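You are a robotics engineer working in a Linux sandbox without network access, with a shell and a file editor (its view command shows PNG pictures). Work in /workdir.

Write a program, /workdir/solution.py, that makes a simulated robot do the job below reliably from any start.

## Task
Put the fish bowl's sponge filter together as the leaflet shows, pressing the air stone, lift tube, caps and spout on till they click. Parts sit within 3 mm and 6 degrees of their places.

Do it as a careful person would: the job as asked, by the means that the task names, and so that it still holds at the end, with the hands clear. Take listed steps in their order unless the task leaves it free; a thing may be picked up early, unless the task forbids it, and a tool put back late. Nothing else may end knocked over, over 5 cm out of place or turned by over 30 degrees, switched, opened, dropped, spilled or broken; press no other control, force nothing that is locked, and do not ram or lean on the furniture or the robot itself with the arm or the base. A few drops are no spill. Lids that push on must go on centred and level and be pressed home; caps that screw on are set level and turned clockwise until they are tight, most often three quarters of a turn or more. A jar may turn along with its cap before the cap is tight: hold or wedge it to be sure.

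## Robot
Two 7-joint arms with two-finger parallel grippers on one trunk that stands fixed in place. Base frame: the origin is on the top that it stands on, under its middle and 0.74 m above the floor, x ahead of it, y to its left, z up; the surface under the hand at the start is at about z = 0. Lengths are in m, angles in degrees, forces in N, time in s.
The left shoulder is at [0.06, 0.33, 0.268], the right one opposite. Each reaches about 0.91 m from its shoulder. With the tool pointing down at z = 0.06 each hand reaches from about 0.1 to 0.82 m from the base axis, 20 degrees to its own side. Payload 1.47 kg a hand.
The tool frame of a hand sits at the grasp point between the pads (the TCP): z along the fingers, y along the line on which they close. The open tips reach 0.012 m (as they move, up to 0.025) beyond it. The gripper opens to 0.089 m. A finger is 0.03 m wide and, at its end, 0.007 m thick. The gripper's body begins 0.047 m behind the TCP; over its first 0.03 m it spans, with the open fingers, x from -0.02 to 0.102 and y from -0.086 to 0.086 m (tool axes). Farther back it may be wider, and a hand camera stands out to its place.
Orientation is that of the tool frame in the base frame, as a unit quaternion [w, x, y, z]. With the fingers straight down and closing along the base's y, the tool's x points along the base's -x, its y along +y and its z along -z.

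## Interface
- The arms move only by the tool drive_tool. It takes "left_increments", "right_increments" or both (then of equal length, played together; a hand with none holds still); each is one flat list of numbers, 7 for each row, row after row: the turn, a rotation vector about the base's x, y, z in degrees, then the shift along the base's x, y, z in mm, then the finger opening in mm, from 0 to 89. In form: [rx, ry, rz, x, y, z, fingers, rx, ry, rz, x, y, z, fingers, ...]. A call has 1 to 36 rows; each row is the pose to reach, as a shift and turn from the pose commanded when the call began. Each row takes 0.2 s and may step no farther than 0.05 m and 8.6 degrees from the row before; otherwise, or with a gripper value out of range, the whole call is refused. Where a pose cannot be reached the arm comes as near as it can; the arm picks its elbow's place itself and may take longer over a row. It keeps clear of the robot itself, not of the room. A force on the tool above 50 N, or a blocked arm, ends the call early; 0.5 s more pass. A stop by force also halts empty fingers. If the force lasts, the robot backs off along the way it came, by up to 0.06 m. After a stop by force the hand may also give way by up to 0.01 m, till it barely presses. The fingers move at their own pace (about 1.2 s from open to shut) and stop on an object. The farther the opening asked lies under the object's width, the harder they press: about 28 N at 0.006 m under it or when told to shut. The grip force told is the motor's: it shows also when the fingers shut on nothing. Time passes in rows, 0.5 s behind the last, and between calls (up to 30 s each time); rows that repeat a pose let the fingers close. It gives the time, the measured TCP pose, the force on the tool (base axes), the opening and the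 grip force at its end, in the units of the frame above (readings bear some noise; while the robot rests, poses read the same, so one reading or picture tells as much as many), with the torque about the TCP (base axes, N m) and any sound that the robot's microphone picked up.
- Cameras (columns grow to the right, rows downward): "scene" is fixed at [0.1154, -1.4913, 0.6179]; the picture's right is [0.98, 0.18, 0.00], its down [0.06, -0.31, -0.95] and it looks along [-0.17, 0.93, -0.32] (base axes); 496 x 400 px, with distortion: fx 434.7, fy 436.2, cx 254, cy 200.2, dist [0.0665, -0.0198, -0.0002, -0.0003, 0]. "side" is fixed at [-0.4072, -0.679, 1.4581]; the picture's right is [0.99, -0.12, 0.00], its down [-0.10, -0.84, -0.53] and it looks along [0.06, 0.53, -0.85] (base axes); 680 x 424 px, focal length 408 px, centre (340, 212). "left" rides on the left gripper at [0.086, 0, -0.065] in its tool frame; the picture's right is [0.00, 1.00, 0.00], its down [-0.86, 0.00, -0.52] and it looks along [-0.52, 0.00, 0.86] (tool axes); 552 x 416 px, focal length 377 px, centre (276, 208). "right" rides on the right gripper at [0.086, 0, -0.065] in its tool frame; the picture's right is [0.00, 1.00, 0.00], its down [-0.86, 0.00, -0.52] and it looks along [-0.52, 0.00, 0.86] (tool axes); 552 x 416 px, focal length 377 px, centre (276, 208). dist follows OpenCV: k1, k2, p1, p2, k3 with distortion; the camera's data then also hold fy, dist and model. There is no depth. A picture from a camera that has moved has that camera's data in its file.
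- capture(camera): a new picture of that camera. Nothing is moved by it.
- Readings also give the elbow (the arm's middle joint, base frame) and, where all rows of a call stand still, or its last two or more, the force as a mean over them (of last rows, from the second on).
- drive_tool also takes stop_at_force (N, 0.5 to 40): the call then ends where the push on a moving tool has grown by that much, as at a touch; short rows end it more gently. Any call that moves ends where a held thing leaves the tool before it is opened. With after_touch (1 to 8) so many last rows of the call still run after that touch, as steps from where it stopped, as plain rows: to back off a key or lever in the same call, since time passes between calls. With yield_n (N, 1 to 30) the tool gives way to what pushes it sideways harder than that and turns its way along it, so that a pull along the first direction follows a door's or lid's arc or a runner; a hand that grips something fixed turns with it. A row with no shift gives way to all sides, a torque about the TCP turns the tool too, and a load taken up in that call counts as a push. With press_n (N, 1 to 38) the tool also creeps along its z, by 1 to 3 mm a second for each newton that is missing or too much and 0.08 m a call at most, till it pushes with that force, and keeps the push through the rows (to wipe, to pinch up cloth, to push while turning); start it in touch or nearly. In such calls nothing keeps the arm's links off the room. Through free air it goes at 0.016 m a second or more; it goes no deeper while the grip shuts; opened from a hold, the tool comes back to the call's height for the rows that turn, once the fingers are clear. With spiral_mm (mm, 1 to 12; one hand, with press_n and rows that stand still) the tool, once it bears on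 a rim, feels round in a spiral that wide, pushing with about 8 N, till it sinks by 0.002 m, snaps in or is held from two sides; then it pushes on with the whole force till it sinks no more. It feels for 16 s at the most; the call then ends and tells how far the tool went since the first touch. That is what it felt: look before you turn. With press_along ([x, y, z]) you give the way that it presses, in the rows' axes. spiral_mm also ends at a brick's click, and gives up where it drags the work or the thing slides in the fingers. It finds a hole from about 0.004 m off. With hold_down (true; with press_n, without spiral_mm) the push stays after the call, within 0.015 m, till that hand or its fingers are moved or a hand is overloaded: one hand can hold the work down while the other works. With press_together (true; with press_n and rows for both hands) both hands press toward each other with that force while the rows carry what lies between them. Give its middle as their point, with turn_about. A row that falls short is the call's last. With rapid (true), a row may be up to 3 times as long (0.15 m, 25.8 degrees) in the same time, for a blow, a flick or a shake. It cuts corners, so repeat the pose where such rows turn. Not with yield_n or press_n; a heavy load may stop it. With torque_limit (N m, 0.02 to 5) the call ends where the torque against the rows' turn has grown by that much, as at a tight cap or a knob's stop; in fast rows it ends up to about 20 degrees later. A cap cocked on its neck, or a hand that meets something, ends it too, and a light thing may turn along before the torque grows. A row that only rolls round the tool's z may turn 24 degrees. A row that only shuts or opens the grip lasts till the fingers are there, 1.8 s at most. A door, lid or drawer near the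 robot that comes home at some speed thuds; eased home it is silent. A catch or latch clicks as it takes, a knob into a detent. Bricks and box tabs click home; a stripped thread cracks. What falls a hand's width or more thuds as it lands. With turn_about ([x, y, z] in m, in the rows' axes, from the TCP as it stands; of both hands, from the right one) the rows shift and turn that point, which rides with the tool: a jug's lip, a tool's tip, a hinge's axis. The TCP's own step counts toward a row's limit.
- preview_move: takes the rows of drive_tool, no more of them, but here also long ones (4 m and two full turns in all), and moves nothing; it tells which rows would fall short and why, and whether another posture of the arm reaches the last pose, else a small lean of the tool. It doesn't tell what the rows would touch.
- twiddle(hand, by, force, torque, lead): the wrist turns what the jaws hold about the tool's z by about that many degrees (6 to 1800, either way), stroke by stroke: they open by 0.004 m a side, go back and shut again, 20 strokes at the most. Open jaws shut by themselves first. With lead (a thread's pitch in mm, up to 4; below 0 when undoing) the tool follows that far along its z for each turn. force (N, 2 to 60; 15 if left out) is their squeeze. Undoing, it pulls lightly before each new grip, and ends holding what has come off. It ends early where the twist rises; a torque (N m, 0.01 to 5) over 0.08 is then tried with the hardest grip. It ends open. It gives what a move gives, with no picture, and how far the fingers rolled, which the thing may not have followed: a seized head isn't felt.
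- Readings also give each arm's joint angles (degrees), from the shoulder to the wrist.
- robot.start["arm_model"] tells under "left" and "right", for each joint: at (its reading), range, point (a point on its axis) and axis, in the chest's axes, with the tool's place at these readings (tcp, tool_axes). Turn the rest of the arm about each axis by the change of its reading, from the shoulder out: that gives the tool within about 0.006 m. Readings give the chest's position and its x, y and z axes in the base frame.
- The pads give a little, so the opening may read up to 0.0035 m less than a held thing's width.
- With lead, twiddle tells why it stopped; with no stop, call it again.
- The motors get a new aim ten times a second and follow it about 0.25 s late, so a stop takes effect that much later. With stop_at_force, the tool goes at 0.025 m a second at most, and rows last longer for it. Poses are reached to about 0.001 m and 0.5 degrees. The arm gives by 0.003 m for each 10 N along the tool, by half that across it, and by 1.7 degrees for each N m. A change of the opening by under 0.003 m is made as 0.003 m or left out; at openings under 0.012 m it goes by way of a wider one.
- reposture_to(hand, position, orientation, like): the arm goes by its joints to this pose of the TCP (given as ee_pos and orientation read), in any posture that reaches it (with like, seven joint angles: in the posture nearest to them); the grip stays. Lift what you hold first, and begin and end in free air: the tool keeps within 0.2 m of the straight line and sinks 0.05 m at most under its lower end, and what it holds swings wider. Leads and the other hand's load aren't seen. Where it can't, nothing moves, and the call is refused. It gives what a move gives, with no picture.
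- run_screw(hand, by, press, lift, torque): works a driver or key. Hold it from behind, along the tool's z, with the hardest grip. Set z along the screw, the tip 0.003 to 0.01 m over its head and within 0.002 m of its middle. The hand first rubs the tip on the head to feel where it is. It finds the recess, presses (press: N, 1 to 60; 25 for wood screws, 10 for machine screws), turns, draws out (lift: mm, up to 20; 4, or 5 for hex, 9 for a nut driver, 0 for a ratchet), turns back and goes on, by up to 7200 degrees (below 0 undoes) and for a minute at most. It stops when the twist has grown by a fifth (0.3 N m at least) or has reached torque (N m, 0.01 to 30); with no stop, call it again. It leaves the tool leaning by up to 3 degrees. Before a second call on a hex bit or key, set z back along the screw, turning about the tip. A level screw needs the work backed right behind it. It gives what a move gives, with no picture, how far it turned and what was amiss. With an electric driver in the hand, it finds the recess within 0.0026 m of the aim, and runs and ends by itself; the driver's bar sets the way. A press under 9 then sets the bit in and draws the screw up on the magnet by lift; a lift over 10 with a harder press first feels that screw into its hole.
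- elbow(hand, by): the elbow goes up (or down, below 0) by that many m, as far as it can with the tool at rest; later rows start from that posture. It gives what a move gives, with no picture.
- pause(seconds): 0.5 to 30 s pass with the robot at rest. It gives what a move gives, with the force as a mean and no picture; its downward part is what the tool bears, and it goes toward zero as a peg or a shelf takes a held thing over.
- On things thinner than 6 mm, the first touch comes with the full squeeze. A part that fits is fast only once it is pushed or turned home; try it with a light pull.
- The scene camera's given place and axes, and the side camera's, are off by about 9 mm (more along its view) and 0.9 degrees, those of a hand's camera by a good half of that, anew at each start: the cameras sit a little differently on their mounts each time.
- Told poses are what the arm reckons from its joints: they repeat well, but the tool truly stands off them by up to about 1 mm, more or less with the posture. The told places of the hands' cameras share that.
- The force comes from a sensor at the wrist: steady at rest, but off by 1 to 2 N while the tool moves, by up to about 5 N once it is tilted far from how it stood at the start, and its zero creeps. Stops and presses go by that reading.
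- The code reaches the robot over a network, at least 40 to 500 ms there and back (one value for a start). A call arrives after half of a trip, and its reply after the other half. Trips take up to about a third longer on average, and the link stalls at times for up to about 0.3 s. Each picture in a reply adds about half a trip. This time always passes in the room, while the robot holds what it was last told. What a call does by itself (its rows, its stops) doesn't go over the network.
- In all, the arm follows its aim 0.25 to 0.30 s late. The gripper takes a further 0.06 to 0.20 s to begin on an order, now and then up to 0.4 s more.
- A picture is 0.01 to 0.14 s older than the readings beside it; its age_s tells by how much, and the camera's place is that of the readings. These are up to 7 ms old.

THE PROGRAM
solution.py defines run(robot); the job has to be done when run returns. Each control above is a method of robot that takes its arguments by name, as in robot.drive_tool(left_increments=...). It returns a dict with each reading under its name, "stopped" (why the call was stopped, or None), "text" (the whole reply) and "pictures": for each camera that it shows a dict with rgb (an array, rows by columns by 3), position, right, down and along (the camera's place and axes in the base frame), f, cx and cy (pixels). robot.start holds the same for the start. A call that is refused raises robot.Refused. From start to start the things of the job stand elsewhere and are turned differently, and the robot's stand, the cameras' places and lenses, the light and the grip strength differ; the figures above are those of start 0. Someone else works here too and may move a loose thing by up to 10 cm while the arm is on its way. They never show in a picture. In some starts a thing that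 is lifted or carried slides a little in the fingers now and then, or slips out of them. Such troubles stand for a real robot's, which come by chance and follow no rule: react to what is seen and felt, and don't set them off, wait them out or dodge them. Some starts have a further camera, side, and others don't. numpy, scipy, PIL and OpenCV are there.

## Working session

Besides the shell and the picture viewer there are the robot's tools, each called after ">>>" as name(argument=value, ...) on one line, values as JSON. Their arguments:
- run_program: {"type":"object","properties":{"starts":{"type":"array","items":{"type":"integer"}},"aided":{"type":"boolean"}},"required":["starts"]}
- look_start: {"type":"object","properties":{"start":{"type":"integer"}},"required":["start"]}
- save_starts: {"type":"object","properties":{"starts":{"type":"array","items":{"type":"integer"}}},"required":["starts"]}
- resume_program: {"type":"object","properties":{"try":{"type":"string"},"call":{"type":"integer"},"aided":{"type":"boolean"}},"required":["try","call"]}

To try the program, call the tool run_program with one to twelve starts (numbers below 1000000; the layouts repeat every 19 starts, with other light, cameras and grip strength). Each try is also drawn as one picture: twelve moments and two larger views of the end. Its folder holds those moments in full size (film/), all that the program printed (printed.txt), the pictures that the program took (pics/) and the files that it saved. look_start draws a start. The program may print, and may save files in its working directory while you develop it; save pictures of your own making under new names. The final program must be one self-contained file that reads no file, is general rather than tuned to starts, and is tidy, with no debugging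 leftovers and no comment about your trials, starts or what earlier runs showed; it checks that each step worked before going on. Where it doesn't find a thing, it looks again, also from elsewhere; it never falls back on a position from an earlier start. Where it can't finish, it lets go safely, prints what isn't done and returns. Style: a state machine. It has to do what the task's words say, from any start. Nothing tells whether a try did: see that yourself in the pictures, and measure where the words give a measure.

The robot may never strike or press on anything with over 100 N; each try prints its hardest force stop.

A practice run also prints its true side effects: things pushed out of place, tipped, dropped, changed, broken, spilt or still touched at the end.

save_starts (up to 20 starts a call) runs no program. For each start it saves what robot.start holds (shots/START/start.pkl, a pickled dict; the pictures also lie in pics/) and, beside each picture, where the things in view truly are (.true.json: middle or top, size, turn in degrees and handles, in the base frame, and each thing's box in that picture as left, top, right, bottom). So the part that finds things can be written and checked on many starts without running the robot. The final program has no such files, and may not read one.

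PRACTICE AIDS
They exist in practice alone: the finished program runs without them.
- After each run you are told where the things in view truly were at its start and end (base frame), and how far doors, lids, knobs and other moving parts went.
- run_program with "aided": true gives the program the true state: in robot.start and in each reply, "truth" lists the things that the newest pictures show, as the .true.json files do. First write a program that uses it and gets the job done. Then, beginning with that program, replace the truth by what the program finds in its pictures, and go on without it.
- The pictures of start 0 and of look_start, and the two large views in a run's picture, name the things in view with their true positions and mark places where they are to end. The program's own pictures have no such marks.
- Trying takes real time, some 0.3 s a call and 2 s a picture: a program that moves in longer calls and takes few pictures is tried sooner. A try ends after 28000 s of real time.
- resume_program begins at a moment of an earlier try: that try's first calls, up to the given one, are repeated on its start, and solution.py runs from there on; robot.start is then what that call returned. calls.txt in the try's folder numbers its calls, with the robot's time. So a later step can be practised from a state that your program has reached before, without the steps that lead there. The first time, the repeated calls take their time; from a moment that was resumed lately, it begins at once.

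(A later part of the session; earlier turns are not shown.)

```bash
cd /workdir; cat src/p0_geometry.py src/p1_motion.py
```

```text
"""Puts the fish bowl's sponge filter together, as a state machine.

The hand cameras find the parts by colour and measure them by their outlines. Each part is
gripped, stood up or laid anew where its lie needs that, led onto its seat by feel, pressed till
it clicks and then checked in a picture. Lengths are in metres and angles in degrees; the sizes
of shapes are written in millimetres.
"""
import itertools
from dataclasses import dataclass, field, replace
from enum import Enum, auto
from functools import cached_property, lru_cache

import cv2
import numpy as np
from scipy.spatial import ConvexHull
from scipy.spatial.transform import Rotation

MM = 0.001
X, Y, Z = np.eye(3)
TOOL_DOWN = np.diag([-1.0, 1.0, -1.0])


class Trouble(Exception):
    """A step did not go as planned."""


# ---------------------------------------------------------------- geometry

def norm(v):
    return float(np.linalg.norm(v))


def unit(v):
    return np.asarray(v, float) / max(norm(v), 1e-12)


def level(v):
    return np.array([v[0], v[1], 0.0])


def heading(v):
    return float(np.degrees(np.arctan2(v[1], v[0])))


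def toward(degrees):
    return np.array([np.cos(np.radians(degrees)), np.sin(np.radians(degrees)), 0.0])


def wrap(degrees):
    return (degrees + 180) % 360 - 180


def angle(a, b):
    return float(np.degrees(np.arccos(np.clip(unit(a) @ unit(b), -1, 1))))


def turn(vector):
    """The rotation matrix of a rotation vector."""
    return cv2.Rodrigues(np.radians(np.asarray(vector, float)))[0]


def turn_vector(matrix):
    return Rotation.from_matrix(matrix).as_rotvec(degrees=True)


def swing(a, b):
    """The rotation vector of the shortest turn from direction a to direction b."""
    return unit(np.cross(a, b)) * angle(a, b)


class Pose:
    def __init__(self, position=(0, 0, 0), axes=np.eye(3)):
        self.p = np.array(position, float)
        self.R = np.array(axes, float)

    def __matmul__(self, other):
        if isinstance(other, Pose):
            return Pose(self.R @ other.p + self.p, self.R @ other.R)
        return np.asarray(other) @ self.R.T + self.p

    @property
    def axis(self):
        return self.R[:, 2]

    def inverse(self):
        return Pose(-self.R.T @ self.p, self.R.T)

    def shifted(self, shift):
        return Pose(self.p + shift, self.R)

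    def turned(self, vector, about):
        matrix = turn(vector)
        return Pose(about + matrix @ (self.p - about), matrix @ self.R)

    def blend(self, other, share):
        vector = turn_vector(other.R @ self.R.T)
        return Pose(self.p + share * (other.p - self.p), turn(share * vector) @ self.R)


class Solid:
    """A convex body, kept as its corners and as the planes of its faces."""

    def __init__(self, corners):
        self.corners = np.asarray(corners, float)
        self.planes = np.unique(ConvexHull(self.corners).equations.round(6), axis=0)
        self.middle = self.corners.mean(0)
        self.radius = np.linalg.norm(self.corners - self.middle, axis=1).max()

    def crossing(self, origins, directions):
        """Where lines enter and leave the body, as multiples of their directions."""
        room = -(origins @ self.planes[:, :3].T + self.planes[:, 3])
        speed = directions @ self.planes[:, :3].T
        speed = np.where(np.abs(speed) < 1e-9, 1e-9, speed)
        steps = room / speed
        return (np.where(speed < 0, steps, -np.inf).max(-1),
                np.where(speed > 0, steps, np.inf).min(-1))

    def skin(self, spacing):
        """Points all over the body's surface."""
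        low, high = self.corners.min(0), self.corners.max(0)
        ticks = [np.linspace(a + 1e-5, b - 1e-5, int((b - a) / spacing) + 2) for a, b in zip(low, high)]
        points = []
        for k, direction in enumerate(np.eye(3)):
            grid = np.array(list(itertools.product(*ticks[:k], [0.0], *ticks[k + 1:])))
            enter, leave = self.crossing(grid, direction)
            hit = enter < leave
            points += [grid[hit] + steps[hit, None] * direction for steps in (enter, leave)]
        return np.vstack(points)


def circle(radius, height, count=32):
    angles = np.arange(count) * 2 * np.pi / count
    return np.c_[radius * np.cos(angles), radius * np.sin(angles), np.full(count, float(height))] * MM


def drum(*rings, frame=Pose()):
    """A round body from its rings (radius, height)."""
    return Solid(frame @ np.vstack([circle(1.003 * r, z) for r, z in rings]))


def block(xs, ys, zs):
    return Solid(np.array(list(itertools.product(xs, ys, zs))) * MM)


def prism(outline, axis, ends):
    """A flat outline, drawn out along an axis."""
    return Solid(np.array([np.insert(corner, axis, end) for corner in outline for end in ends]) * MM)


def sideways(height):
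    """The frame of a pipe that points along x at this height."""
    return Pose([0, 0, height * MM], turn(90 * Y))


# ---------------------------------------------------------------- the kit

@dataclass(eq=False)
class Kind:
    """A sort of thing. Its z runs up its axis, from the end that is lowest once it is fitted.

    Rims are edges on its end faces, the socket is the radius of the hole in its lower end, and
    the bite is how far down from its upper end the fingers take it.
    """
    name: str
    colour: str
    solids: list
    radius: float = 0.0
    length: float = 0.0
    rims: list = field(default_factory=list)
    socket: float = 0.0
    bite: float = 0.0
    squeeze: float = 0.007
    stands: bool = True
    clicks: bool = False

    def __post_init__(self):
        self.corners = np.vstack([solid.corners for solid in self.solids])
        self.middle = self.length / 2 * Z

    def pinched(self, width):
        """The shape between fingers that close along its y; sponges give."""
        if self not in SPONGES:
            return self
        scale = [1, min(1, (width + MM) / (2 * self.radius)), 1]
        return replace(self, solids=[Solid(solid.corners * scale) for solid in self.solids],
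                       rims=[rim * scale for rim in self.rims])


@dataclass(eq=False)
class Thing:
    kind: Kind
    pose: Pose

    @property
    def middle(self):
        return self.pose @ self.kind.middle

    @property
    def corners(self):
        return self.pose @ self.kind.corners

    @property
    def tilt(self):
        return angle(self.pose.axis, Z)

    def flipped(self):
        """The same thing, end for end."""
        return Thing(self.kind, self.pose.turned(180 * self.pose.R[:, 0], self.middle))


def sponge(name, colour):
    return Kind(name, colour, [drum((21, 0), (22.5, 1.5), (22.5, 29.5), (21, 31))], 0.0225, 0.031,
                rims=[circle(7.3, 31), circle(7.3, 0)], bite=0.014, squeeze=0.012)


BOARD_TOP = 0.009
HOLE_Y = 0.034
NOZZLE_LENGTH, NOZZLE_HEIGHT, NOZZLE_RADIUS = 0.030, 0.018, 0.0065
FOOT = Kind("foot", "dark",
            [block((-32, 32), (-57, 57), (0, 24)), drum((5.9, 24), (5.9, 31.5)),
             drum((2, 31.5), (2, 38)), drum((2.2, 32), (2.2, 44), frame=sideways(12))],
            0.032, 0.024,
            rims=[circle(7.1, 24) + side * HOLE_Y * Y for side in (-1, 1)]
            + [np.array(list(itertools.product((-32, 32), (-57, 57), [24]))) * MM])
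STONE = Kind("air stone", "pale", [drum((5, 0), (5, 21.5), (4, 22.5))], 0.005, 0.0225,
             socket=0.0022, bite=0.013, stands=False, clicks=True)
LIFT = Kind("lift tube", "clear", [drum((9.2, 8), (9.2, 98)), drum((9.5, 0), (9.5, 8))], 0.0092, 0.098,
            bite=0.03, stands=False, clicks=True)
STRAINER = Kind("strainer tube", "green",
                [drum((7, 20), (7, 91)), drum((9.5, 18), (9.5, 20)), drum((6.7, 0), (6.7, 18))], 0.007, 0.091,
                bite=0.03, stands=False)
COARSE = sponge("coarse sponge", "dark")
FINE = sponge("fine sponge", "blue")
CAP = Kind("cap", "dark", [drum((13.4, 0), (13.4, 11.3), (11.7, 13))], 0.0134, 0.013,
           rims=[circle(13.4, 11.3), circle(7.1, 0)], socket=0.007, bite=0.0115, clicks=True)
SPOUT = Kind("spout", "green",
             [drum((12.8, 0), (12.8, 26.2), (11, 28)), drum((6.5, 11), (6.5, 30), frame=sideways(18))],
             0.0128, 0.028, rims=[circle(9.2, 0)], socket=0.009, bite=0.022, clicks=True)
TUBES = (LIFT, STRAINER)
SPONGES = (COARSE, FINE)

BOARD = Kind("board", "board", [block((-110, 110), (-260, 260), (0, 9))])
RACK = Kind("rack", "board", [block((-52, 52), (-17, 17), (0, 18))])
PEG = Kind("peg", "board", [drum((7, 0), (7, 15))])
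MAT = Kind("mat", "mat", [block((-110, 110), (0, 500), (0, 9))])
LEAFLET = Kind("leaflet", "paper", [prism([(0, 0), (193, 265), (193, 0)], 1, (-210, 210))])
OTHER_LEAFLET = Kind("other leaflet", "paper", [prism([(0, 0), (193, 265), (193, 0)], 1, (0, 600))])
OTHER_KIT = Kind("other kit", "mat", [prism([(20, 0), (20, 46), (130, 46), (130, 0)], 0, (-110, 110)),
                                      prism([(130, 0), (130, 60), (200, 220), (500, 220), (500, 0)], 0, (-120, 120))])
MAST = Kind("mast", "dark", [drum((68, 0), (68, 1000))])
ARM_BASE = Kind("arm base", "paper", [drum((70, 0), (70, 1000))])


@dataclass(eq=False)
class Seat:
    """A part's place, with the heights over the foot's underside where it ends and where it goes on."""
    kind: Kind
    side: int
    height: float
    entry: float
    goes_on: Kind
    part: Thing = None

    @property
    def depth(self):
        return self.entry - self.height

    @property
    def hover(self):
        """The height over its place at which the part leaves the seat in view."""
        return self.depth + 2 * self.kind.radius + 0.006

    def pose(self, foot):
        """The part's x, which is the spout's nozzle, points away from the foot's air inlet."""
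        return foot.pose @ Pose([0, self.side * HOLE_Y, self.height], turn(180 * Z))


def leaflet_steps():
    pairs = [(STRAINER, 0.006, 0.024, FOOT), (COARSE, 0.026, 0.097, STRAINER),
             (FINE, 0.057, 0.097, STRAINER), (CAP, 0.089, 0.097, STRAINER)]
    return ([Seat(STONE, 0, 0.032, 0.038, FOOT), Seat(LIFT, 0, 0.024, 0.0545, FOOT)]
            + [Seat(kind, side, *rest) for kind, *rest in pairs for side in (1, -1)]
            + [Seat(SPOUT, 0, 0.114, 0.122, LIFT)])


# ---------------------------------------------------------------- the gripper's shape

def tip_reach(width):
    """How far the finger tips stand out beyond the TCP at this opening."""
    return float(np.sqrt(0.055 ** 2 - (width / 2 - 0.008935) ** 2) - 0.030039)


@lru_cache(maxsize=None)
def finger_solids(width_mm):
    """Each finger's pad, plate and backing."""
    tip, half = tip_reach(width_mm * MM) / MM, width_mm / 2
    layers = [([(15, -42), (15, -3.7), (12.5, -1.2)], 0, 2), ([(14, -42), (14, -0.8)], 2, 8),
              ([(7, -44), (7, -12.5)], 2, 14.6)]
    return [prism([(front * x, tip + z) for x, z in outline for front in (-1, 1)], 1,
                  (side * (half + inner), side * (half + outer)))
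            for outline, inner, outer in layers for side in (-1, 1)]


@lru_cache(maxsize=None)
def link_solids(width_mm):
    tip, half = tip_reach(width_mm * MM) / MM, width_mm / 2
    outline = [(0, -42), (16, -42), (46, -70), (46, -88), (0, -88)]
    return [prism([(side * (half + y), tip + z) for y, z in outline], 0, (-15, 15)) for side in (-1, 1)]


@lru_cache(maxsize=None)
def body_skin():
    body = [block((-24, 24), (-55, 55), (-75, -42)), block((-39, 39), (-55, 55), (-150, -70)),
            block((30, 112), (-17, 17), (-100, -56)), drum((50, -290), (50, -150))]
    return np.vstack([solid.skin(0.012) for solid in body])


@lru_cache(maxsize=None)
def finger_skin(width_mm):
    """Points all over the fingers, in the tool's frame."""
    return np.vstack([solid.skin(0.007) for solid in finger_solids(width_mm)])


@lru_cache(maxsize=None)
def tip_skin(width_mm):
    """A few points that outline the finger tips."""
    tip = tip_reach(width_mm * MM) / MM
    section = [(x, y, -0.8) for x in (-14, -7, 0, 7, 14) for y in (0, 4, 8)]
    section += [(x, y, -12.5) for x, y in ((-15, 0), (-14, 8), (-7, 14.6), (7, 14.6), (14, 8), (15, 0))]
    return np.array([(x, side * (width_mm / 2 + y), tip + z) for x, y, z in section for side in (-1, 1)]) * MM


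@lru_cache(maxsize=None)
def bulk_skin(width_mm):
    """Points all over the rest of the hand."""
    return np.vstack([solid.skin(0.01) for solid in link_solids(width_mm)] + [body_skin()])


@lru_cache(maxsize=None)
def kind_skin(kind):
    return np.vstack([solid.skin(0.005) for solid in kind.solids])


class Relief:
    """A map of how high things stand on the table."""
    CELL = 0.002
    CORNER = np.array([-0.2, -0.9])
    SHAPE = (550, 900)

    def __init__(self, things, ground=None):
        self.heights = np.zeros(self.SHAPE, np.float32) if ground is None else ground.copy()
        self.charts = {}
        for thing in things:
            for solid in thing.kind.solids:
                self.add(solid, thing.pose)

    @classmethod
    def cells(cls, points):
        index = np.rint((points[..., :2] - cls.CORNER) / cls.CELL).astype(int)
        return np.clip(index[..., 0], 0, cls.SHAPE[0] - 1), np.clip(index[..., 1], 0, cls.SHAPE[1] - 1)

    @classmethod
    def places(cls, rows, columns):
        return np.stack([cls.CORNER[0] + rows * cls.CELL, cls.CORNER[1] + columns * cls.CELL,
                         np.zeros(np.shape(rows))], -1)

    def add(self, solid, pose):
        rows, columns = self.cells(pose @ solid.corners)
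        window = np.s_[rows.min():rows.max() + 1, columns.min():columns.max() + 1]
        back = pose.inverse()
        enter, leave = solid.crossing(back @ self.places(*np.mgrid[window]), back.R @ Z)
        self.heights[window] = np.maximum(self.heights[window], np.where(enter < leave, leave, 0))

    def grown(self, margin):
        """The greatest height within a margin round each cell."""
        size = 2 * int(round(margin / self.CELL)) + 1
        if size not in self.charts:
            disc = cv2.getStructuringElement(cv2.MORPH_ELLIPSE, (size, size))
            self.charts[size] = cv2.dilate(self.heights, disc)
        return self.charts[size]

    def gaps(self, points, margins):
        """How far a set of points, or each of several, stays above all that is within each margin."""
        cells = self.cells(points)
        return [(points[..., 2] - self.grown(margin)[cells]).min(-1) for margin in margins]

    def gap(self, points, margin=0.0):
        return float(self.gaps(points, [margin])[0])


# ---------------------------------------------------------------- the arms

class Chain:
    """An arm's joints, to tell which poses it takes with its elbow up."""

    def __init__(self, model, chest):
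        self.at = np.array(model["at"], float)
        self.limits = np.array(model["range"], float)
        self.points = chest @ np.array(model["point"], float)
        self.axes = np.array([chest.R @ unit(axis) for axis in model["axis"]])
        self.tool = chest @ Pose(model["tcp"], np.array(model["tool_axes"], float).T)
        self.shoulder = self.points[0]

    def forward(self, joints):
< truncated lines 405-427 >
...          inside = (joints > self.limits[:, 0] + 5) & (joints < self.limits[:, 1] - 5)
                return joints if inside.all() and joints[3] > 25 else None
            slopes = np.c_[np.cross(axes, pose.p - points), 0.3 * axes][free].T
            step = np.degrees(np.linalg.solve(slopes.T @ slopes + 1e-4 * np.eye(6), slopes.T @ error))
            joints[free] += step * min(1, 25 / np.abs(step).max())
        return None

    def strain(self, joints):
        """How awkward a posture is: stretched, folded, or with the wrist straight or twisted."""
        return (max(0, 60 - joints[3]) / 12 + max(0, joints[3] - 160) / 10 + max(0, 30 - joints[5]) / 8
                + max(0, joints[5] - 125) / 15 + max(0, abs(joints[4]) - 60) / 25
                + max(0, abs(joints[6]) - 135) / 20)

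    def forearm_gap(self, joints, relief):
        points = self.forward(joints)[1]
        line = points[5] + np.linspace(0, 0.5, 4)[:, None] * (points[3] - points[5])
        return relief.gap(line, 0.05) - 0.075


class Rig:
    """The robot with its newest readings and the sounds that it has heard."""

    def __init__(self, robot):
        self.robot = robot
        self.readings = dict(robot.start)
        self.sounds = []

    def call(self, control, **arguments):
        try:
            reply = getattr(self.robot, control)(**arguments)
        except self.robot.Refused as refusal:
            raise Trouble(f"{control} was refused: {refusal}") from refusal
        if control not in ("capture", "preview_move"):
            self.readings.update(reply)
        if reply.get("heard"):
            self.sounds.append(str(reply["heard"]))
        return reply

    def clicks(self):
        return sum("snap" in sound or "click" in sound for sound in self.sounds)


def lean_and_yaw(axes):
    """Splits a tool's orientation into a lean from straight down and a turn about the vertical."""
    lean = swing(-Z, axes[:, 2])
    return lean, heading((turn(-lean) @ axes @ TOOL_DOWN)[:, 0])


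def tool_axes(yaw, lean=(0, 0, 0)):
    return turn(lean) @ turn(yaw * Z) @ TOOL_DOWN


def spaced(path, step, degrees=7.5, ease=True):
    """Rows along a path of poses that keep to a step and, if eased, start and end slowly."""
    lengths = [max(norm(b.p - a.p) / step, norm(turn_vector(b.R @ a.R.T)) / degrees, 1e-9)
               for a, b in zip(path, path[1:])]
    marks = np.r_[0, np.cumsum(lengths)]
    count = int(np.ceil(marks[-1] - 1e-6))
    speeds = np.r_[0.3, 0.7, np.ones(max(0, count - 2)), 0.7, 0.3] if ease else np.ones(count)
    rows = []
    for mark in np.cumsum(speeds) / speeds.sum() * marks[-1]:
        k = min(np.searchsorted(marks, mark, "right"), len(lengths)) - 1
        rows.append(path[k].blend(path[k + 1], min(1.0, (mark - marks[k]) / lengths[k])))
    return rows


class Hand:
    """One arm with its gripper and its camera."""
    OPEN = 0.088
    MARGIN = 0.014
    CEILING = 0.42

    def __init__(self, rig, name):
        start = rig.robot.start
        self.rig, self.name = rig, name
        self.chain = Chain(start["arm_model"][name],
                           Pose(start["chest position"], np.array(start["chest axes"], float).T))
        self.side = float(np.sign(self.chain.shoulder[1]))
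        self.told_mount = self.pose.inverse() @ camera_pose(start["pictures"][name])
        self.mount = self.told_mount
        self.calibrated = False
        self.tint = None
        self.opening = self.OPEN
        self.load = None
        self.trail = []

    def reading(self, key):
        return self.rig.readings[f"{self.name}_{key}"]

    @property
    def pose(self):
        w, x, y, z = self.reading("orientation")
        return Pose(self.reading("ee_pos"), Rotation.from_quat([x, y, z, w]).as_matrix())

    @property
    def joints(self):
        return np.array(self.reading("joint angles"), float)

    @property
    def width(self):
        return float(self.reading("gripper_width"))

    @property
    def force(self):
        return np.array(self.reading("force"), float)

    @property
    def is_propped(self):
        """Whether something between the fingers pushes back."""
        return self.width > self.opening + 0.0025 or self.reading("grasp_force") > 1.0

    def skin(self, opening=None):
        """Points all over the hand and what it holds, in the tool's frame."""
        width = round((self.width if opening is None else opening) / MM)
        load = [self.load.pose @ kind_skin(self.load.kind)] if self.load else []
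        return np.vstack([finger_skin(width), bulk_skin(width)] + load)

    def increments(self, rows, origin):
        """Rows in the robot's form; their turns run on past half a circle."""
        values, last = [], np.zeros(3)
        for row in rows:
            vector = turn_vector(row.R @ origin.R.T)
            last = min(vector, vector - 360 * unit(vector), key=lambda v: norm(v - last))
            values += [*last, *(row.p - origin.p) / MM, self.opening / MM]
        return {f"{self.name}_increments": [float(value) for value in values]}

    def drive(self, rows, **options):
        """Plays poses, reckoned from the measured one. Tells whether all of them were reached."""
        origin = self.pose
        while rows:
            batch = list(itertools.takewhile(lambda row: norm(turn_vector(row.R @ origin.R.T)) < 150, rows[:36]))
            reply = self.rig.call("drive_tool", **self.increments(batch, origin), **options)
            if reply["stopped"] or "out of reach" in reply["text"]:
                return False
            origin, rows = batch[-1], rows[len(batch):]
        return True

    def can_follow(self, rows):
        picks = np.unique(np.linspace(0, len(rows) - 1, 36).round().astype(int))
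        try:
            reply = self.rig.call("preview_move", **self.increments([rows[k] for k in picks], self.pose))
        except Trouble:
            return False
        return "fall short" not in reply["text"]

    def move(self, goal, step=0.02, **options):
        """A straight move."""
        guarded = "stop_at_force" in options
        return self.drive(spaced([self.pose, goal], step, ease=not guarded), **options)

    def settle(self, goal, point=(0, 0, 0.02), tolerance=(0.0005, 0.0005, 0.0007)):
        """Takes out what is left between the measured pose and the goal, at a point in the tool's frame."""
        for _ in range(3):
            pose = self.pose
            miss, askew = goal @ point - pose @ point, norm(turn_vector(goal.R @ pose.R.T)) > 1.0
            if norm(miss / tolerance) < 1 and not askew:
                return
            end = goal if askew else pose.shifted(miss)
            self.drive(spaced([pose, end], 0.005, ease=False) + [end])

    def feel(self, goal, slow_end, force=3.0):
        """Goes straight to a pose, slowly over the last stretch. Tells whether it got there untouched."""
        start = self.pose
        brake = start.blend(goal, max(0.0, 1 - slow_end / max(norm(goal.p - start.p), 1e-6)))
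        rows = spaced([start, brake], 0.004, 2, ease=False) + spaced([brake, goal], 0.001, 1, ease=False)
        return self.drive(rows, stop_at_force=force)

    def sink(self, way, slow_end, force):
        return self.feel(self.pose.shifted(-way * Z), slow_end, force)

    def spiral(self, force):
        """Feels round on a rim till what the hand holds sinks in."""
        self.drive([self.pose] * 2, press_n=force, spiral_mm=4, press_along=[0, 0, -1])

    def press(self, way, most, unloaded):
        """Pushes down in small steps till a click, keeping the push straight although the arm gives."""
        line, clicks = self.pose, self.rig.clicks()
        outward = unit(level(line.p - self.chain.shoulder))
        for _ in range(30):
            pose, force = self.pose, self.force - unloaded
            if self.rig.clicks() > clicks or force[2] > most or pose.p[2] < line.p[2] - way:
                return
            aside = 0.5 * level(line.p - pose.p) + 0.00015 * level(force) - 0.0006 * outward * (force[2] > 2)
            if not self.drive([Pose(pose.p + aside - 0.0015 * Z, line.R)] * 2):
                return

    def relax(self, unloaded):
        """Gives way till nothing pushes on the tool."""
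        for _ in range(6):
            force = self.force - unloaded
            if norm(force) < 2.0:
                return
            outward = unit(level(self.pose.p - self.chain.shoulder))
            self.drive([self.pose.shifted(0.00015 * force + force[2] * (0.00025 * Z + 0.00018 * outward))] * 2)

    def fingers(self, opening):
        self.opening = float(np.clip(opening, 0, self.OPEN))
        self.drive([self.pose] * 3)

    def between(self, a, b, share):
        """A point on the way from a to b: straight, or round the arm's own base if that is near."""
        base = level(self.chain.shoulder)
        point = a + share * (b - a)
        least = min(0.36, (1 - share) * norm(level(a) - base) + share * norm(level(b) - base))
        return point + unit(level(point) - base) * max(0, least - norm(level(point) - base))

    def routes(self, goal, joints):
        """Paths to a pose, the wrist turning the way that it has room for."""
        start = self.pose
        (lean0, yaw0), (lean1, yaw1) = lean_and_yaw(start.R), lean_and_yaw(goal.R)
        bearing = heading(goal.p - self.chain.shoulder) - heading(start.p - self.chain.shoulder)
        roll = (joints[6] - self.joints[6]) * self.side + wrap(bearing)
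        sweep = roll + wrap(yaw1 - yaw0 - roll)
        middle = (start.p + goal.p) / 2
        open_air = np.array([0.3, np.clip(middle[1] * self.side, -0.1, 0.1) * self.side, middle[2]])
        for stops in ([(start.p, 0), (goal.p, 1)],
                      [(start.p, 0), (open_air, 0.5), (goal.p, 1)],
                      [(start.p, 0), (open_air, 0), (open_air, 1), (goal.p, 1)]):
            path = []
            for (a, share_a), (b, share_b) in zip(stops, stops[1:]):
                count = 2 + int(max(norm(b - a) / 0.01, abs(sweep * (share_b - share_a)) / 5,
                                    norm(lean1 - lean0) / 3))
                for k in np.linspace(0, 1, count):
                    share = share_a + k * (share_b - share_a)
                    path.append(Pose(self.between(a, b, k),
                                     tool_axes(yaw0 + share * sweep, lean0 + share * (lean1 - lean0))))
            yield path

    def raised(self, path, relief):
        """The path, lifted over all that stands under it; None where it can't be."""
        skin = np.vstack([self.skin(), self.skin(self.opening)[::3]])
        needed = np.array([pose.p[2] + max(0, self.MARGIN - relief.gap(pose @ skin, self.MARGIN))
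                           for pose in path])
        if needed.max() > max(self.CEILING, path[0].p[2], path[-1].p[2]) + 0.001:
            return None
        needed = cv2.dilate(needed[:, None], np.ones((5, 1)))[:, 0]
        heights = np.minimum(np.maximum.accumulate(needed), np.maximum.accumulate(needed[::-1])[::-1])
        return [path[0]] + [pose.shifted((z - pose.p[2]) * Z) for pose, z in zip(path, heights)] + [path[-1]]

    def travel(self, goal, relief):
        """Goes to a pose in free air, over the top of all that is in the way."""
        joints = self.chain.solve(goal)
        if joints is None:
            raise Trouble(f"the {self.name} arm does not reach there")
        if self.load is None and self.contorted():
            self.unwind(goal, relief)
        for remedy in (self.retrace, self.unwind, None):
            for route in self.routes(goal, joints):
                if self.follow(route, relief):
                    return
            if remedy:
                remedy(goal, relief)
        raise Trouble(f"the {self.name} arm finds no way there")

    def follow(self, path, relief):
        """Drives along a path, lifted as far as it has to be, if the arm can do that."""
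        path = self.raised(path, relief)
        if path is None:
            return False
        rows = spaced(path, 0.04 if self.load is None else 0.025)
        if not self.can_follow(rows):
            return False
        if not self.drive(rows + rows[-1:]):
            raise Trouble(f"the {self.name} arm was stopped on its way")
        self.trail = rows[::-1][:14]
        return True

    def retrace(self, goal, relief):
        """Backs out of a tight place along the way that led there."""
        if self.trail and norm(self.trail[0].p - self.pose.p) < 0.05:
            rows = spaced([self.pose] + self.trail, 0.02)
            if all(relief.gap(row @ self.skin(), 0.004) > 0.004 for row in rows[3:]) and self.can_follow(rows):
                self.drive(rows)
        self.trail = []

    def contorted(self):
        """Whether the elbow has drifted far aside, or a joint close to its end."""
        joints, upright = self.joints, self.chain.solve(self.pose)
        if upright is None or np.abs(joints[[0, 2, 4]]).max() > 140:
            return upright is not None
        return norm(self.chain.forward(joints)[1][3] - self.chain.forward(upright)[1][3]) > 0.17

    def unwind(self, goal, relief):
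        """Rises into the open and takes a fresh posture there, turned like the goal."""
        start = self.pose
        spot = np.array([0.3, 0.08 * self.side, 0.33])
        for axes, height in itertools.product((start.R, tool_axes(lean_and_yaw(start.R)[1])), (0.33, start.p[2])):
            turned = [start.blend(Pose(level(spot) + height * Z, axes), k) for k in np.linspace(0, 1, 30)]
            path = [Pose(self.between(start.p, turned[-1].p, k / 29), pose.R) for k, pose in enumerate(turned)]
            if self.follow(path + [Pose(spot, axes)], relief):
                break
        if self.pose.p[2] < 0.28:
            raise Trouble(f"the {self.name} arm can't get into the open")
        for yaw in (lean_and_yaw(goal.R)[1], 90 * self.side):
            fresh = Pose(spot, tool_axes(yaw))
            joints = self.chain.solve(fresh)
            if joints is not None:
                x, y, z, w = Rotation.from_matrix(fresh.R).as_quat()
                self.rig.call("reposture_to", hand=self.name, position=spot.tolist(),
                              orientation=[float(v) for v in (w, x, y, z)], like=joints.tolist())
                return

    @property
    def parking(self):
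        return Pose(level(self.chain.shoulder) + [0.08, 0.46 * self.side, 0.34], tool_axes(-120 * self.side))

    def view_pose(self, target, distance, bearing, slant):
        """The tool's pose that has the camera look at a target from a bearing, slanted from above."""
        along = -(np.sin(np.radians(slant)) * toward(bearing) + np.cos(np.radians(slant)) * Z)
        right = toward(bearing - 90)
        camera = Pose(target - distance * along, np.c_[right, np.cross(along, right), along])
        return camera @ self.mount.inverse()

    def look(self):
        return View(self.rig.call("capture", camera=self.name)["pictures"][self.name], self)
```

```bash
cd /workdir; sed -n 1,45p src/p1_motion.py; cat src/p2_vision.py
```

```text
# ---------------------------------------------------------------- the arms

class Chain:
    """An arm's joints, to tell which poses it takes with its elbow up."""

    def __init__(self, model, chest):
        self.at = np.array(model["at"], float)
        self.limits = np.array(model["range"], float)
        self.points = chest @ np.array(model["point"], float)
        self.axes = np.array([chest.R @ unit(axis) for axis in model["axis"]])
        self.tool = chest @ Pose(model["tcp"], np.array(model["tool_axes"], float).T)
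        self.shoulder = self.points[0]

    def forward(self, joints):
        """The tool's pose, with a point on each joint's axis and that axis."""
        matrix, shift, points, axes = np.eye(3), np.zeros(3), [], []
        for point, axis, change in zip(self.points, self.axes, joints - self.at):
            points.append(matrix @ point + shift)
            axes.append(matrix @ axis)
            matrix = matrix @ turn(axis * change)
            shift = points[-1] - matrix @ point
        return Pose(shift, matrix) @ self.tool, np.array(points), np.array(axes)

    def solve(self, goal):
        """Joint angles for the pose, well inside their ranges, or None."""
        wrist = goal.p - 0.25 * goal.axis - self.shoulder
        joints = np.array([heading(wrist) * np.sign(self.axes[0, 2]), 0, 0, 110, 0, 70, 0.0])
        pose, _, axes = self.forward(joints)
        aligned = turn(swing(pose.axis, goal.axis)) @ pose.R
        joints[6] = turn_vector(goal.R @ aligned.T) @ goal.axis * np.sign(axes[6] @ pose.axis)
        free = [0, 1, 3, 4, 5, 6]
        for _ in range(25):
            pose, points, axes = self.forward(joints)
            error = np.r_[goal.p - pose.p, 0.3 * np.radians(turn_vector(goal.R @ pose.R.T))]
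            if norm(error) < 0.001:
                joints[6] = wrap(joints[6])
                inside = (joints > self.limits[:, 0] + 5) & (joints < self.limits[:, 1] - 5)
                return joints if inside.all() and joints[3] > 25 else None
            slopes = np.c_[np.cross(axes, pose.p - points), 0.3 * axes][free].T
            step = np.degrees(np.linalg.solve(slopes.T @ slopes + 1e-4 * np.eye(6), slopes.T @ error))
            joints[free] += step * min(1, 25 / np.abs(step).max())
        return None

    def strain(self, joints):
        """How awkward a posture is: stretched, folded, or with the wrist straight or twisted."""
# ---------------------------------------------------------------- pictures

# Colours as log(red / green), log(blue / green) and log(green), each less that of the bare board.
SHADES = [
    ("board", 0.0, 0.0, 0.05), ("board", -0.07, 0.04, -0.2), ("board", 0.08, -0.15, 0.1),
    ("table", 0.08, -0.04, -0.5), ("table", 0.03, -0.01, -1.1), ("table", 0.25, -0.4, -0.6),
    ("table", -0.05, 0.02, -0.7), ("paper", -0.06, 0.14, 0.15), ("mat", -0.37, 0.17, -0.75),
    ("dark", -0.16, 0.23, -0.5), ("dark", -0.11, 0.21, -1.0), ("dark", -0.09, 0.17, -1.9),
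    ("dark", -0.15, 0.22, -0.1),
    ("blue", -0.65, 0.69, -0.4), ("blue", -0.6, 0.65, -1.2), ("pale", -0.4, 0.39, -0.05),
    ("pale", -0.38, 0.38, -0.5), ("green", -0.8, -0.22, -0.2), ("green", -0.7, -0.2, -0.9),
    ("clear", -0.36, -0.12, -0.3), ("clear", -0.4, -0.14, -0.9),
]
BOARD_SHADE = np.array([0.08, -0.18, 5.08])
ALIKE = {"green": ("green", "clear"), "clear": ("green", "clear")}


def camera_pose(picture):
    u, _, v = np.linalg.svd(np.array([picture[key] for key in ("right", "down", "along")], float).T)
    return Pose(picture["position"], u @ v)


def pick(image, pixels, method=cv2.INTER_LINEAR):
    """Values of an image at pixel places that are given as rows by columns by 2."""
    return cv2.remap(image, np.ascontiguousarray(pixels, np.float32), None, method,
                     borderMode=cv2.BORDER_REPLICATE)


def cut_off(corners, least):
    """Points that span the part of a convex body that lies beyond a least z."""
    kept, lost = corners[corners[:, 2] >= least], corners[corners[:, 2] < least]
    spans = lost[None] - kept[:, None]
    crossings = kept[:, None] + spans * (least - kept[:, None, 2:]) / spans[..., 2:]
    return np.vstack([kept, crossings.reshape(-1, 3)])


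class View:
    """A picture of a hand's camera, with where it was taken from."""

    def __init__(self, picture, hand):
        self.hand = hand
        self.tool = camera_pose(picture) @ hand.told_mount.inverse()
        self.focal = float(picture["f"])
        self.centre = np.array([picture["cx"], picture["cy"]], float) - 0.5
        self.image = cv2.GaussianBlur(np.asarray(picture["rgb"], np.float32), (0, 0), 0.7)
        self.size = np.array(self.image.shape[1::-1])
        self.fingers = Thing(Kind("fingers", "dark", finger_solids(round(hand.width / MM, 1))), self.tool)
        self.links = Thing(Kind("links", "dark", link_solids(round(hand.width / MM))), self.tool)
        self.carried = [Thing(load.kind.pinched(hand.width), self.tool @ load.pose) for load in [hand.load] if load]
        self.shares = {}

    @property
    def camera(self):
        return self.tool @ self.hand.mount

    def project(self, points):
        local = self.camera.inverse() @ points
        return local[..., :2] / np.maximum(local[..., 2:], 0.01) * self.focal + self.centre

    def rays(self, pixels):
        return np.c_[(pixels - self.centre) / self.focal, np.ones(len(pixels))] @ self.camera.R.T

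    def shows(self, pixels, border=3):
        return ((pixels > border) & (pixels < self.size - 1 - border)).all(-1)

    def board_tint(self, board):
        """The gains that give the bare board its usual colour in this camera."""
        grid = np.array(list(itertools.product(np.linspace(-0.1, 0.1, 30), np.linspace(-0.2, 0.2, 60), [0])))
        pixels = self.project(board.pose @ grid + BOARD_TOP * Z)
        colours = pick(self.image, pixels[self.shows(pixels)][None])[0]
        colours = colours[colours[:, 0] >= np.percentile(colours[:, 0], 45)]
        return np.exp(BOARD_SHADE[2] + np.array([BOARD_SHADE[0], 0, BOARD_SHADE[1]])) / np.median(colours, 0)

    @cached_property
    def labels(self):
        red, green, blue = cv2.split(np.log(cv2.GaussianBlur(self.image, (0, 0), 0.7) * self.hand.tint + 4))
        weights = np.array([1, 1, 0.2], np.float32)
        shade = (np.dstack([red - green, blue - green, green]) - BOARD_SHADE).astype(np.float32) * weights
        known = np.array([row[1:] for row in SHADES], np.float32) * weights
        return (shade @ known.T - (known ** 2).sum(1) / 2).argmax(-1)

    def share(self, colour):
        """How surely each pixel has this colour, from 0 to 1."""
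        if colour not in self.shares:
            wanted = np.array([row[0] in ALIKE.get(colour, (colour,)) for row in SHADES], np.float32)
            self.shares[colour] = cv2.GaussianBlur(wanted[self.labels], (0, 0), 0.7)
        return self.shares[colour]

    def mask(self, things, grow=0):
        """The pixels that things cover."""
        mask, back = np.zeros(self.image.shape[:2], np.uint8), self.camera.inverse()
        for thing in things:
            for solid in thing.kind.solids:
                points = cut_off(back @ thing.pose @ solid.corners, 0.02)
                if len(points):
                    pixels = points[:, :2] / points[:, 2:] * self.focal + self.centre
                    cv2.fillConvexPoly(mask, cv2.convexHull((pixels * 8).astype(np.int32)), 1, shift=3)
        return cv2.dilate(mask, np.ones((2 * grow + 1,) * 2, np.uint8)) > 0

    def depths(self, rays, things):
        """The depth at which each ray first meets one of the things."""
        depths = np.full(len(rays), np.inf)
        eye, lengths = self.camera.p, np.linalg.norm(rays, axis=1)
        for thing in things:
            back = thing.pose.inverse()
            origin, local = back @ eye, rays @ back.R.T
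            for solid in thing.kind.solids:
                way = solid.middle - origin
                near = np.flatnonzero(way @ way - (local @ way / lengths) ** 2 < solid.radius ** 2)
                if len(near):
                    enter, leave = solid.crossing(origin, local[near])
                    depths[near] = np.minimum(depths[near], np.where((enter < leave) & (enter > 0), enter, np.inf))
        return depths

    def contour(self, corners, spacing):
        """Points round the picture of a convex figure, with the outward normals there."""
        pixels = self.project(corners)
        ring = cv2.convexHull(pixels.astype(np.float32), returnPoints=False)[:, 0]
        ring = np.r_[ring, ring[0]]
        sides = np.diff(pixels[ring], axis=0)
        marks = np.r_[0, np.cumsum(np.linalg.norm(sides, axis=1) + 1e-9)]
        count = int(np.clip(marks[-1] / spacing, 10, 120))
        spots = (np.arange(count) + 0.5) * marks[-1] / count
        k = np.searchsorted(marks, spots) - 1
        shares = ((spots - marks[k]) / (marks[k + 1] - marks[k]))[:, None]
        points = corners[ring[k]] * (1 - shares) + corners[ring[k + 1]] * shares
        return points, sides[k][:, ::-1] * [1, -1] / (marks[k + 1] - marks[k])[:, None]

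    def outline(self, thing, others):
        """The visible edges of a thing: points, normals, and which of them lie on its silhouette."""
        eye = thing.pose.inverse() @ self.camera.p
        figures = [(solid.corners, True) for solid in thing.kind.solids]
        figures += [(rim, False) for rim in thing.kind.rims
                    if unit(eye - rim.mean(0))[2] * np.sign(rim[0, 2] - thing.kind.length / 2) > 0.3]
        pieces = [(*self.contour(thing.pose @ corners, 3.5), outer) for corners, outer in figures]
        points, normals = (np.vstack([piece[k] for piece in pieces]) for k in (0, 1))
        outer = np.concatenate([np.full(len(piece[0]), piece[2]) for piece in pieces])
        pixels, depths = self.project(points), (self.camera.inverse() @ points)[:, 2]
        beside = self.rays(pixels + np.where(outer, 1.5, 3)[:, None] * normals)
        own = self.depths(beside, [thing])
        keep = self.shows(pixels) & np.where(outer, np.isinf(own), np.abs(own - depths) < 0.008)
        for rays in (beside, self.rays(pixels - 2 * normals)):
            keep &= self.depths(rays, others) > depths - 0.003
        hand = [self.links] if thing is self.fingers else [self.links, self.fingers]
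        for shift in (-3, 3):
            keep &= self.depths(self.rays(pixels + shift * normals), hand) > depths + 0.012
        return points[keep], normals[keep], outer[keep]

    def edges(self, pixels, normals, outer, colour, radius):
        """How far along each normal the likeliest edge lies, and whether there is one."""
        steps = np.arange(-radius - 3, radius + 3.01, 0.5)
        lines = pixels[:, None] + steps[None, :, None] * normals[:, None]
        along = (normals[:, ::-1] * [1, -1])[:, None]
        profile = sum(pick(self.image, lines + k * along, cv2.INTER_CUBIC) for k in (-1, 0, 1)) / 3
        slope = np.linalg.norm((profile[:, 2:] - profile[:, :-2]) * self.hand.tint, axis=2)[:, 3:-3]
        share = pick(self.share(colour), lines)
        border = np.where(outer[:, None], (0.2 + share[:, :-10]) * (1.2 - share[:, 10:]), 1)
        peak = (slope[:, 1:-1] >= slope[:, :-2]) & (slope[:, 1:-1] >= slope[:, 2:]) & (slope[:, 1:-1] > 2.5)
        score = peak * np.sqrt(slope[:, 1:-1]) * border * np.exp(-0.5 * (steps[5:-5] / radius) ** 2)
        best, row = score.argmax(1), np.arange(len(pixels))
        before, top, after = (slope[row, best + k] for k in range(3))
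        return (steps[5:-5][best] + 0.25 * (before - after) / np.minimum(before - 2 * top + after, -1e-6),
                score.max(1) > 0.3)


def fit(things, views, others, spread, radii, frame=np.eye(3), calibrate=False):
    """Moves things as one till their edges lie on those in the views. Tells what share then do.

    The spread says how far off their pose may be, along and about the frame's axes. The edges are
    sought within each of the radii (pixels) in turn. Calibrating also corrects the camera's mount,
    with the fingers as a further mark.
    """
    hand, count = views[0].hand, 12 + 2 * len(views)
    slack = np.r_[spread[:3], np.radians(spread[3:]), np.repeat([0.012, 0.01], 3) * calibrate,
                  np.full(count - 12, 0.7 if len(views) > 1 else 0)] + 1e-7
    total, support = np.zeros(count), 0.0
    for radius in radii:
        slopes, misses, seen, pivot = [], [], 0, things[0].middle
        for k, view in enumerate(views):
            for figure in things + [view.fingers] * calibrate:
                moves = figure is not view.fingers
                hiding = [other for other in others + things + view.carried if other is not figure] * moves
                points, normals, outer = view.outline(figure, hiding)
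                if len(points) < 5:
                    continue
                pixels = view.project(points) + total[12 + 2 * k:14 + 2 * k] * moves
                miss, found = view.edges(pixels, normals, outer, figure.kind.colour, radius)
                found &= outer | (radius < 10)
                local = view.camera.inverse() @ points
                pull = np.c_[normals, -(normals * local[:, :2]).sum(1) / local[:, 2]] * view.focal / local[:, 2:]
                push = pull @ view.camera.R.T * moves
                rows = np.zeros((len(points), count))
                rows[:, :12] = np.c_[push @ frame, np.cross(points - pivot, push) @ frame,
                                     -pull, -np.cross(local, pull)]
                rows[:, 12 + 2 * k:14 + 2 * k] = normals * moves
                slopes.append(rows[found] * slack)
                misses.append(miss[found])
                seen += len(points)
        if not slopes:
            return 0.0
        slopes, misses, step = np.vstack(slopes), np.concatenate(misses), np.zeros(count)
        for width in (0.7 * radius, 0.4 * radius, 0.3 * radius):
            weighted = slopes.T / (1 + ((misses - slopes @ step) / width) ** 2) / max(1.0, width) ** 2
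            step = np.linalg.solve(weighted @ slopes + np.eye(count), weighted @ misses - total / slack)
        support = float((np.abs(misses - slopes @ step) < 0.9).sum() / seen)
        step *= slack
        total += step
        for thing in things:
            thing.pose = thing.pose.turned(frame @ np.degrees(step[3:6]), pivot).shifted(frame @ step[:3])
        if calibrate:
            hand.mount = hand.mount @ Pose(step[6:9], turn(np.degrees(step[9:12])))
    return support


def spread_of(shift, degrees):
    return np.r_[np.broadcast_to(shift, 3), np.broadcast_to(degrees, 3)].astype(float)


class Patch:
    """The pixels round a place in some views, to weigh guesses at how a thing lies there."""

    def __init__(self, kind, middle, views, others):
        self.parts = []
        reach = np.linalg.norm(kind.corners - kind.middle, axis=1).max() + 0.008
        for view in views:
            distance = norm(middle - view.camera.p)
            hiding = [other for other in others if other.kind.colour in ALIKE.get(kind.colour, (kind.colour,))
                      or (other.kind.colour != "board" and norm(other.middle - view.camera.p) < distance)]
            disc = np.zeros(view.image.shape[:2], np.uint8)
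            cv2.circle(disc, view.project(middle).round().astype(int).tolist(),
                       int(1.1 * view.focal * reach / distance), 1, -1)
            valid = np.flatnonzero((disc > 0) & ~view.mask(hiding, 2) & ~view.mask([view.fingers, view.links], 5))
            self.parts.append((view, valid, view.share(kind.colour).ravel()[valid]))

    def overlap(self, thing):
        """The pixels that both the guess and the colour cover, over those that either does."""
        both, either = 0.0, 30.0
        for view, valid, share in self.parts:
            covered = view.mask([thing]).ravel()[valid]
            both += share[covered].sum()
            either += covered.sum() + share[~covered].sum()
        return float(both / either)


def resting(kind, axes, place, ground):
    """A thing that lies on the ground in this attitude, its middle over the place."""
    thing = Thing(kind, Pose(level(place) - level(axes @ kind.middle), axes))
    thing.pose = thing.pose.shifted(-ground.gap(thing.corners) * Z)
    return thing


def attitudes(kind):
    """The ways that a thing may stand or lie."""
    if kind is FOOT:
        return [turn(yaw * Z) for yaw in range(-90, 90, 10)]
    spins = range(0, 360, 30) if kind is SPOUT else [0]
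    rolls = (77.5, -77.5) if kind is SPOUT else [0]
    upright = [turn(spin * Z) @ turn(flip * X) for spin in spins for flip in ((0, 180) if kind is SPOUT else [0])]
    lying = [turn(yaw * Z) @ turn(90 * Y) @ turn(roll * Z)
             for yaw in range(0, 360, 8 if kind in TUBES else 20) for roll in rolls]
    tipped = [turn(30 * toward(yaw)) for yaw in range(0, 360, 60)] if kind in (CAP, COARSE, FINE) else []
    return upright + lying + tipped


def locate(kind, place, views, others, ground, radii, guesses=(), tries=7):
    """The best fit of a thing near a place, with its worth from 0 to 1."""
    starts = [resting(kind, axes, place, ground) for axes in attitudes(kind)]
    patch = Patch(kind, np.mean([start.middle for start in starts], axis=0), views, others)
    starts.sort(key=patch.overlap, reverse=True)
    chosen = [Thing(kind, guess.pose) for guess in guesses]
    if guesses and kind.stands and kind is not SPOUT:
        chosen.append(resting(kind, np.eye(3), place, ground))
    for start in starts:
        if len(chosen) < tries and all(
                angle(start.pose.axis, other.pose.axis) > 25
                or (kind in (SPOUT, FOOT) and angle(start.pose.R[:, 0], other.pose.R[:, 0]) > 50) for other in chosen):
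            chosen.append(start)
    results = []
    for thing in chosen:
        support = fit([thing], views, others, spread_of([0.02, 0.02, 0.004], [1, 1, 25] if kind is FOOT else 25), radii)
        afloat = max(0.0, abs(ground.gap(thing.corners)) - 0.004) / 0.05
        askew = 0.06 * (7 < thing.tilt % 90 < 83)
        results.append((patch.overlap(thing) * (0.5 + 0.5 * support) - afloat - askew, thing))
    worth, thing = max(results, key=lambda result: result[0])
    return thing, worth


def hollowness(thing, views):
    """How much darker than its margin the middle of a thing's lower end looks; None if it isn't seen."""
    kind, end = thing.kind, thing.pose
    view = max(views, key=lambda view: -unit(view.camera.p - end.p) @ end.axis)
    sight = unit(view.camera.p - end.p)
    if -sight @ end.axis < 0.3:
        return None
    across = unit(np.cross(end.axis, sight))
    middles = np.array([end.p + a * across + b * np.cross(end.axis, across)
                        for a in np.linspace(-0.0007, 0.0007, 5) for b in np.linspace(-0.0012, 0.0012, 5)])
    reach = 0.55 * kind.socket + 0.45 * kind.radius
    left, middle, right = (pick(view.image, view.project(middles + side * reach * across)[None])[0].sum(1) + 10
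                           for side in (-1, 0, 1))
    return float(np.log(np.minimum(left, right) / middle).max())


def plan_view(views, colour, height, hiding=()):
    """A map of where the views see a colour at this height; with no colour, of their brightness."""
    places = Relief.places(*np.indices(Relief.SHAPE)) + height * Z
    votes, lookers = np.zeros(Relief.SHAPE, np.float32), np.zeros(Relief.SHAPE, np.float32)
    for view in views:
        pixels = view.project(places)
        hand = [view.fingers, view.links] + view.carried
        hidden = view.mask(hiding, 2) | view.mask(hand, 8 if view.hand.calibrated else 25)
        seen = view.shows(pixels) * pick((~hidden).astype(np.float32), pixels)
        votes += seen * pick(view.share(colour) if colour else np.log(view.image[..., 1] + 4), pixels)
        lookers += seen
    return np.where(lookers > 0.5, votes / np.maximum(lookers, 0.5), 0).astype(np.float32)


def box_sum(chart, length, breadth):
    """The mean of a map over a box round each cell."""
    return cv2.blur(chart, (int(breadth / Relief.CELL) | 1, int(length / Relief.CELL) | 1))


def peaks(chart, apart, least, most):
    """The places of a map's highest tops."""
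    chart, found = chart.copy(), []
    while len(found) < most and chart.max() > least:
        row, column = np.unravel_index(chart.argmax(), chart.shape)
        found.append(Relief.places(row, column))
        cv2.circle(chart, (int(column), int(row)), int(apart / Relief.CELL), 0, -1)
    return found


def blob_middles(chart, least_area):
    count, _, stats, middles = cv2.connectedComponentsWithStats((chart > 0.5).astype(np.uint8))
    return [Relief.places(*middles[k][::-1]) for k in range(1, count)
            if stats[k, cv2.CC_STAT_AREA] * Relief.CELL ** 2 > least_area]
```

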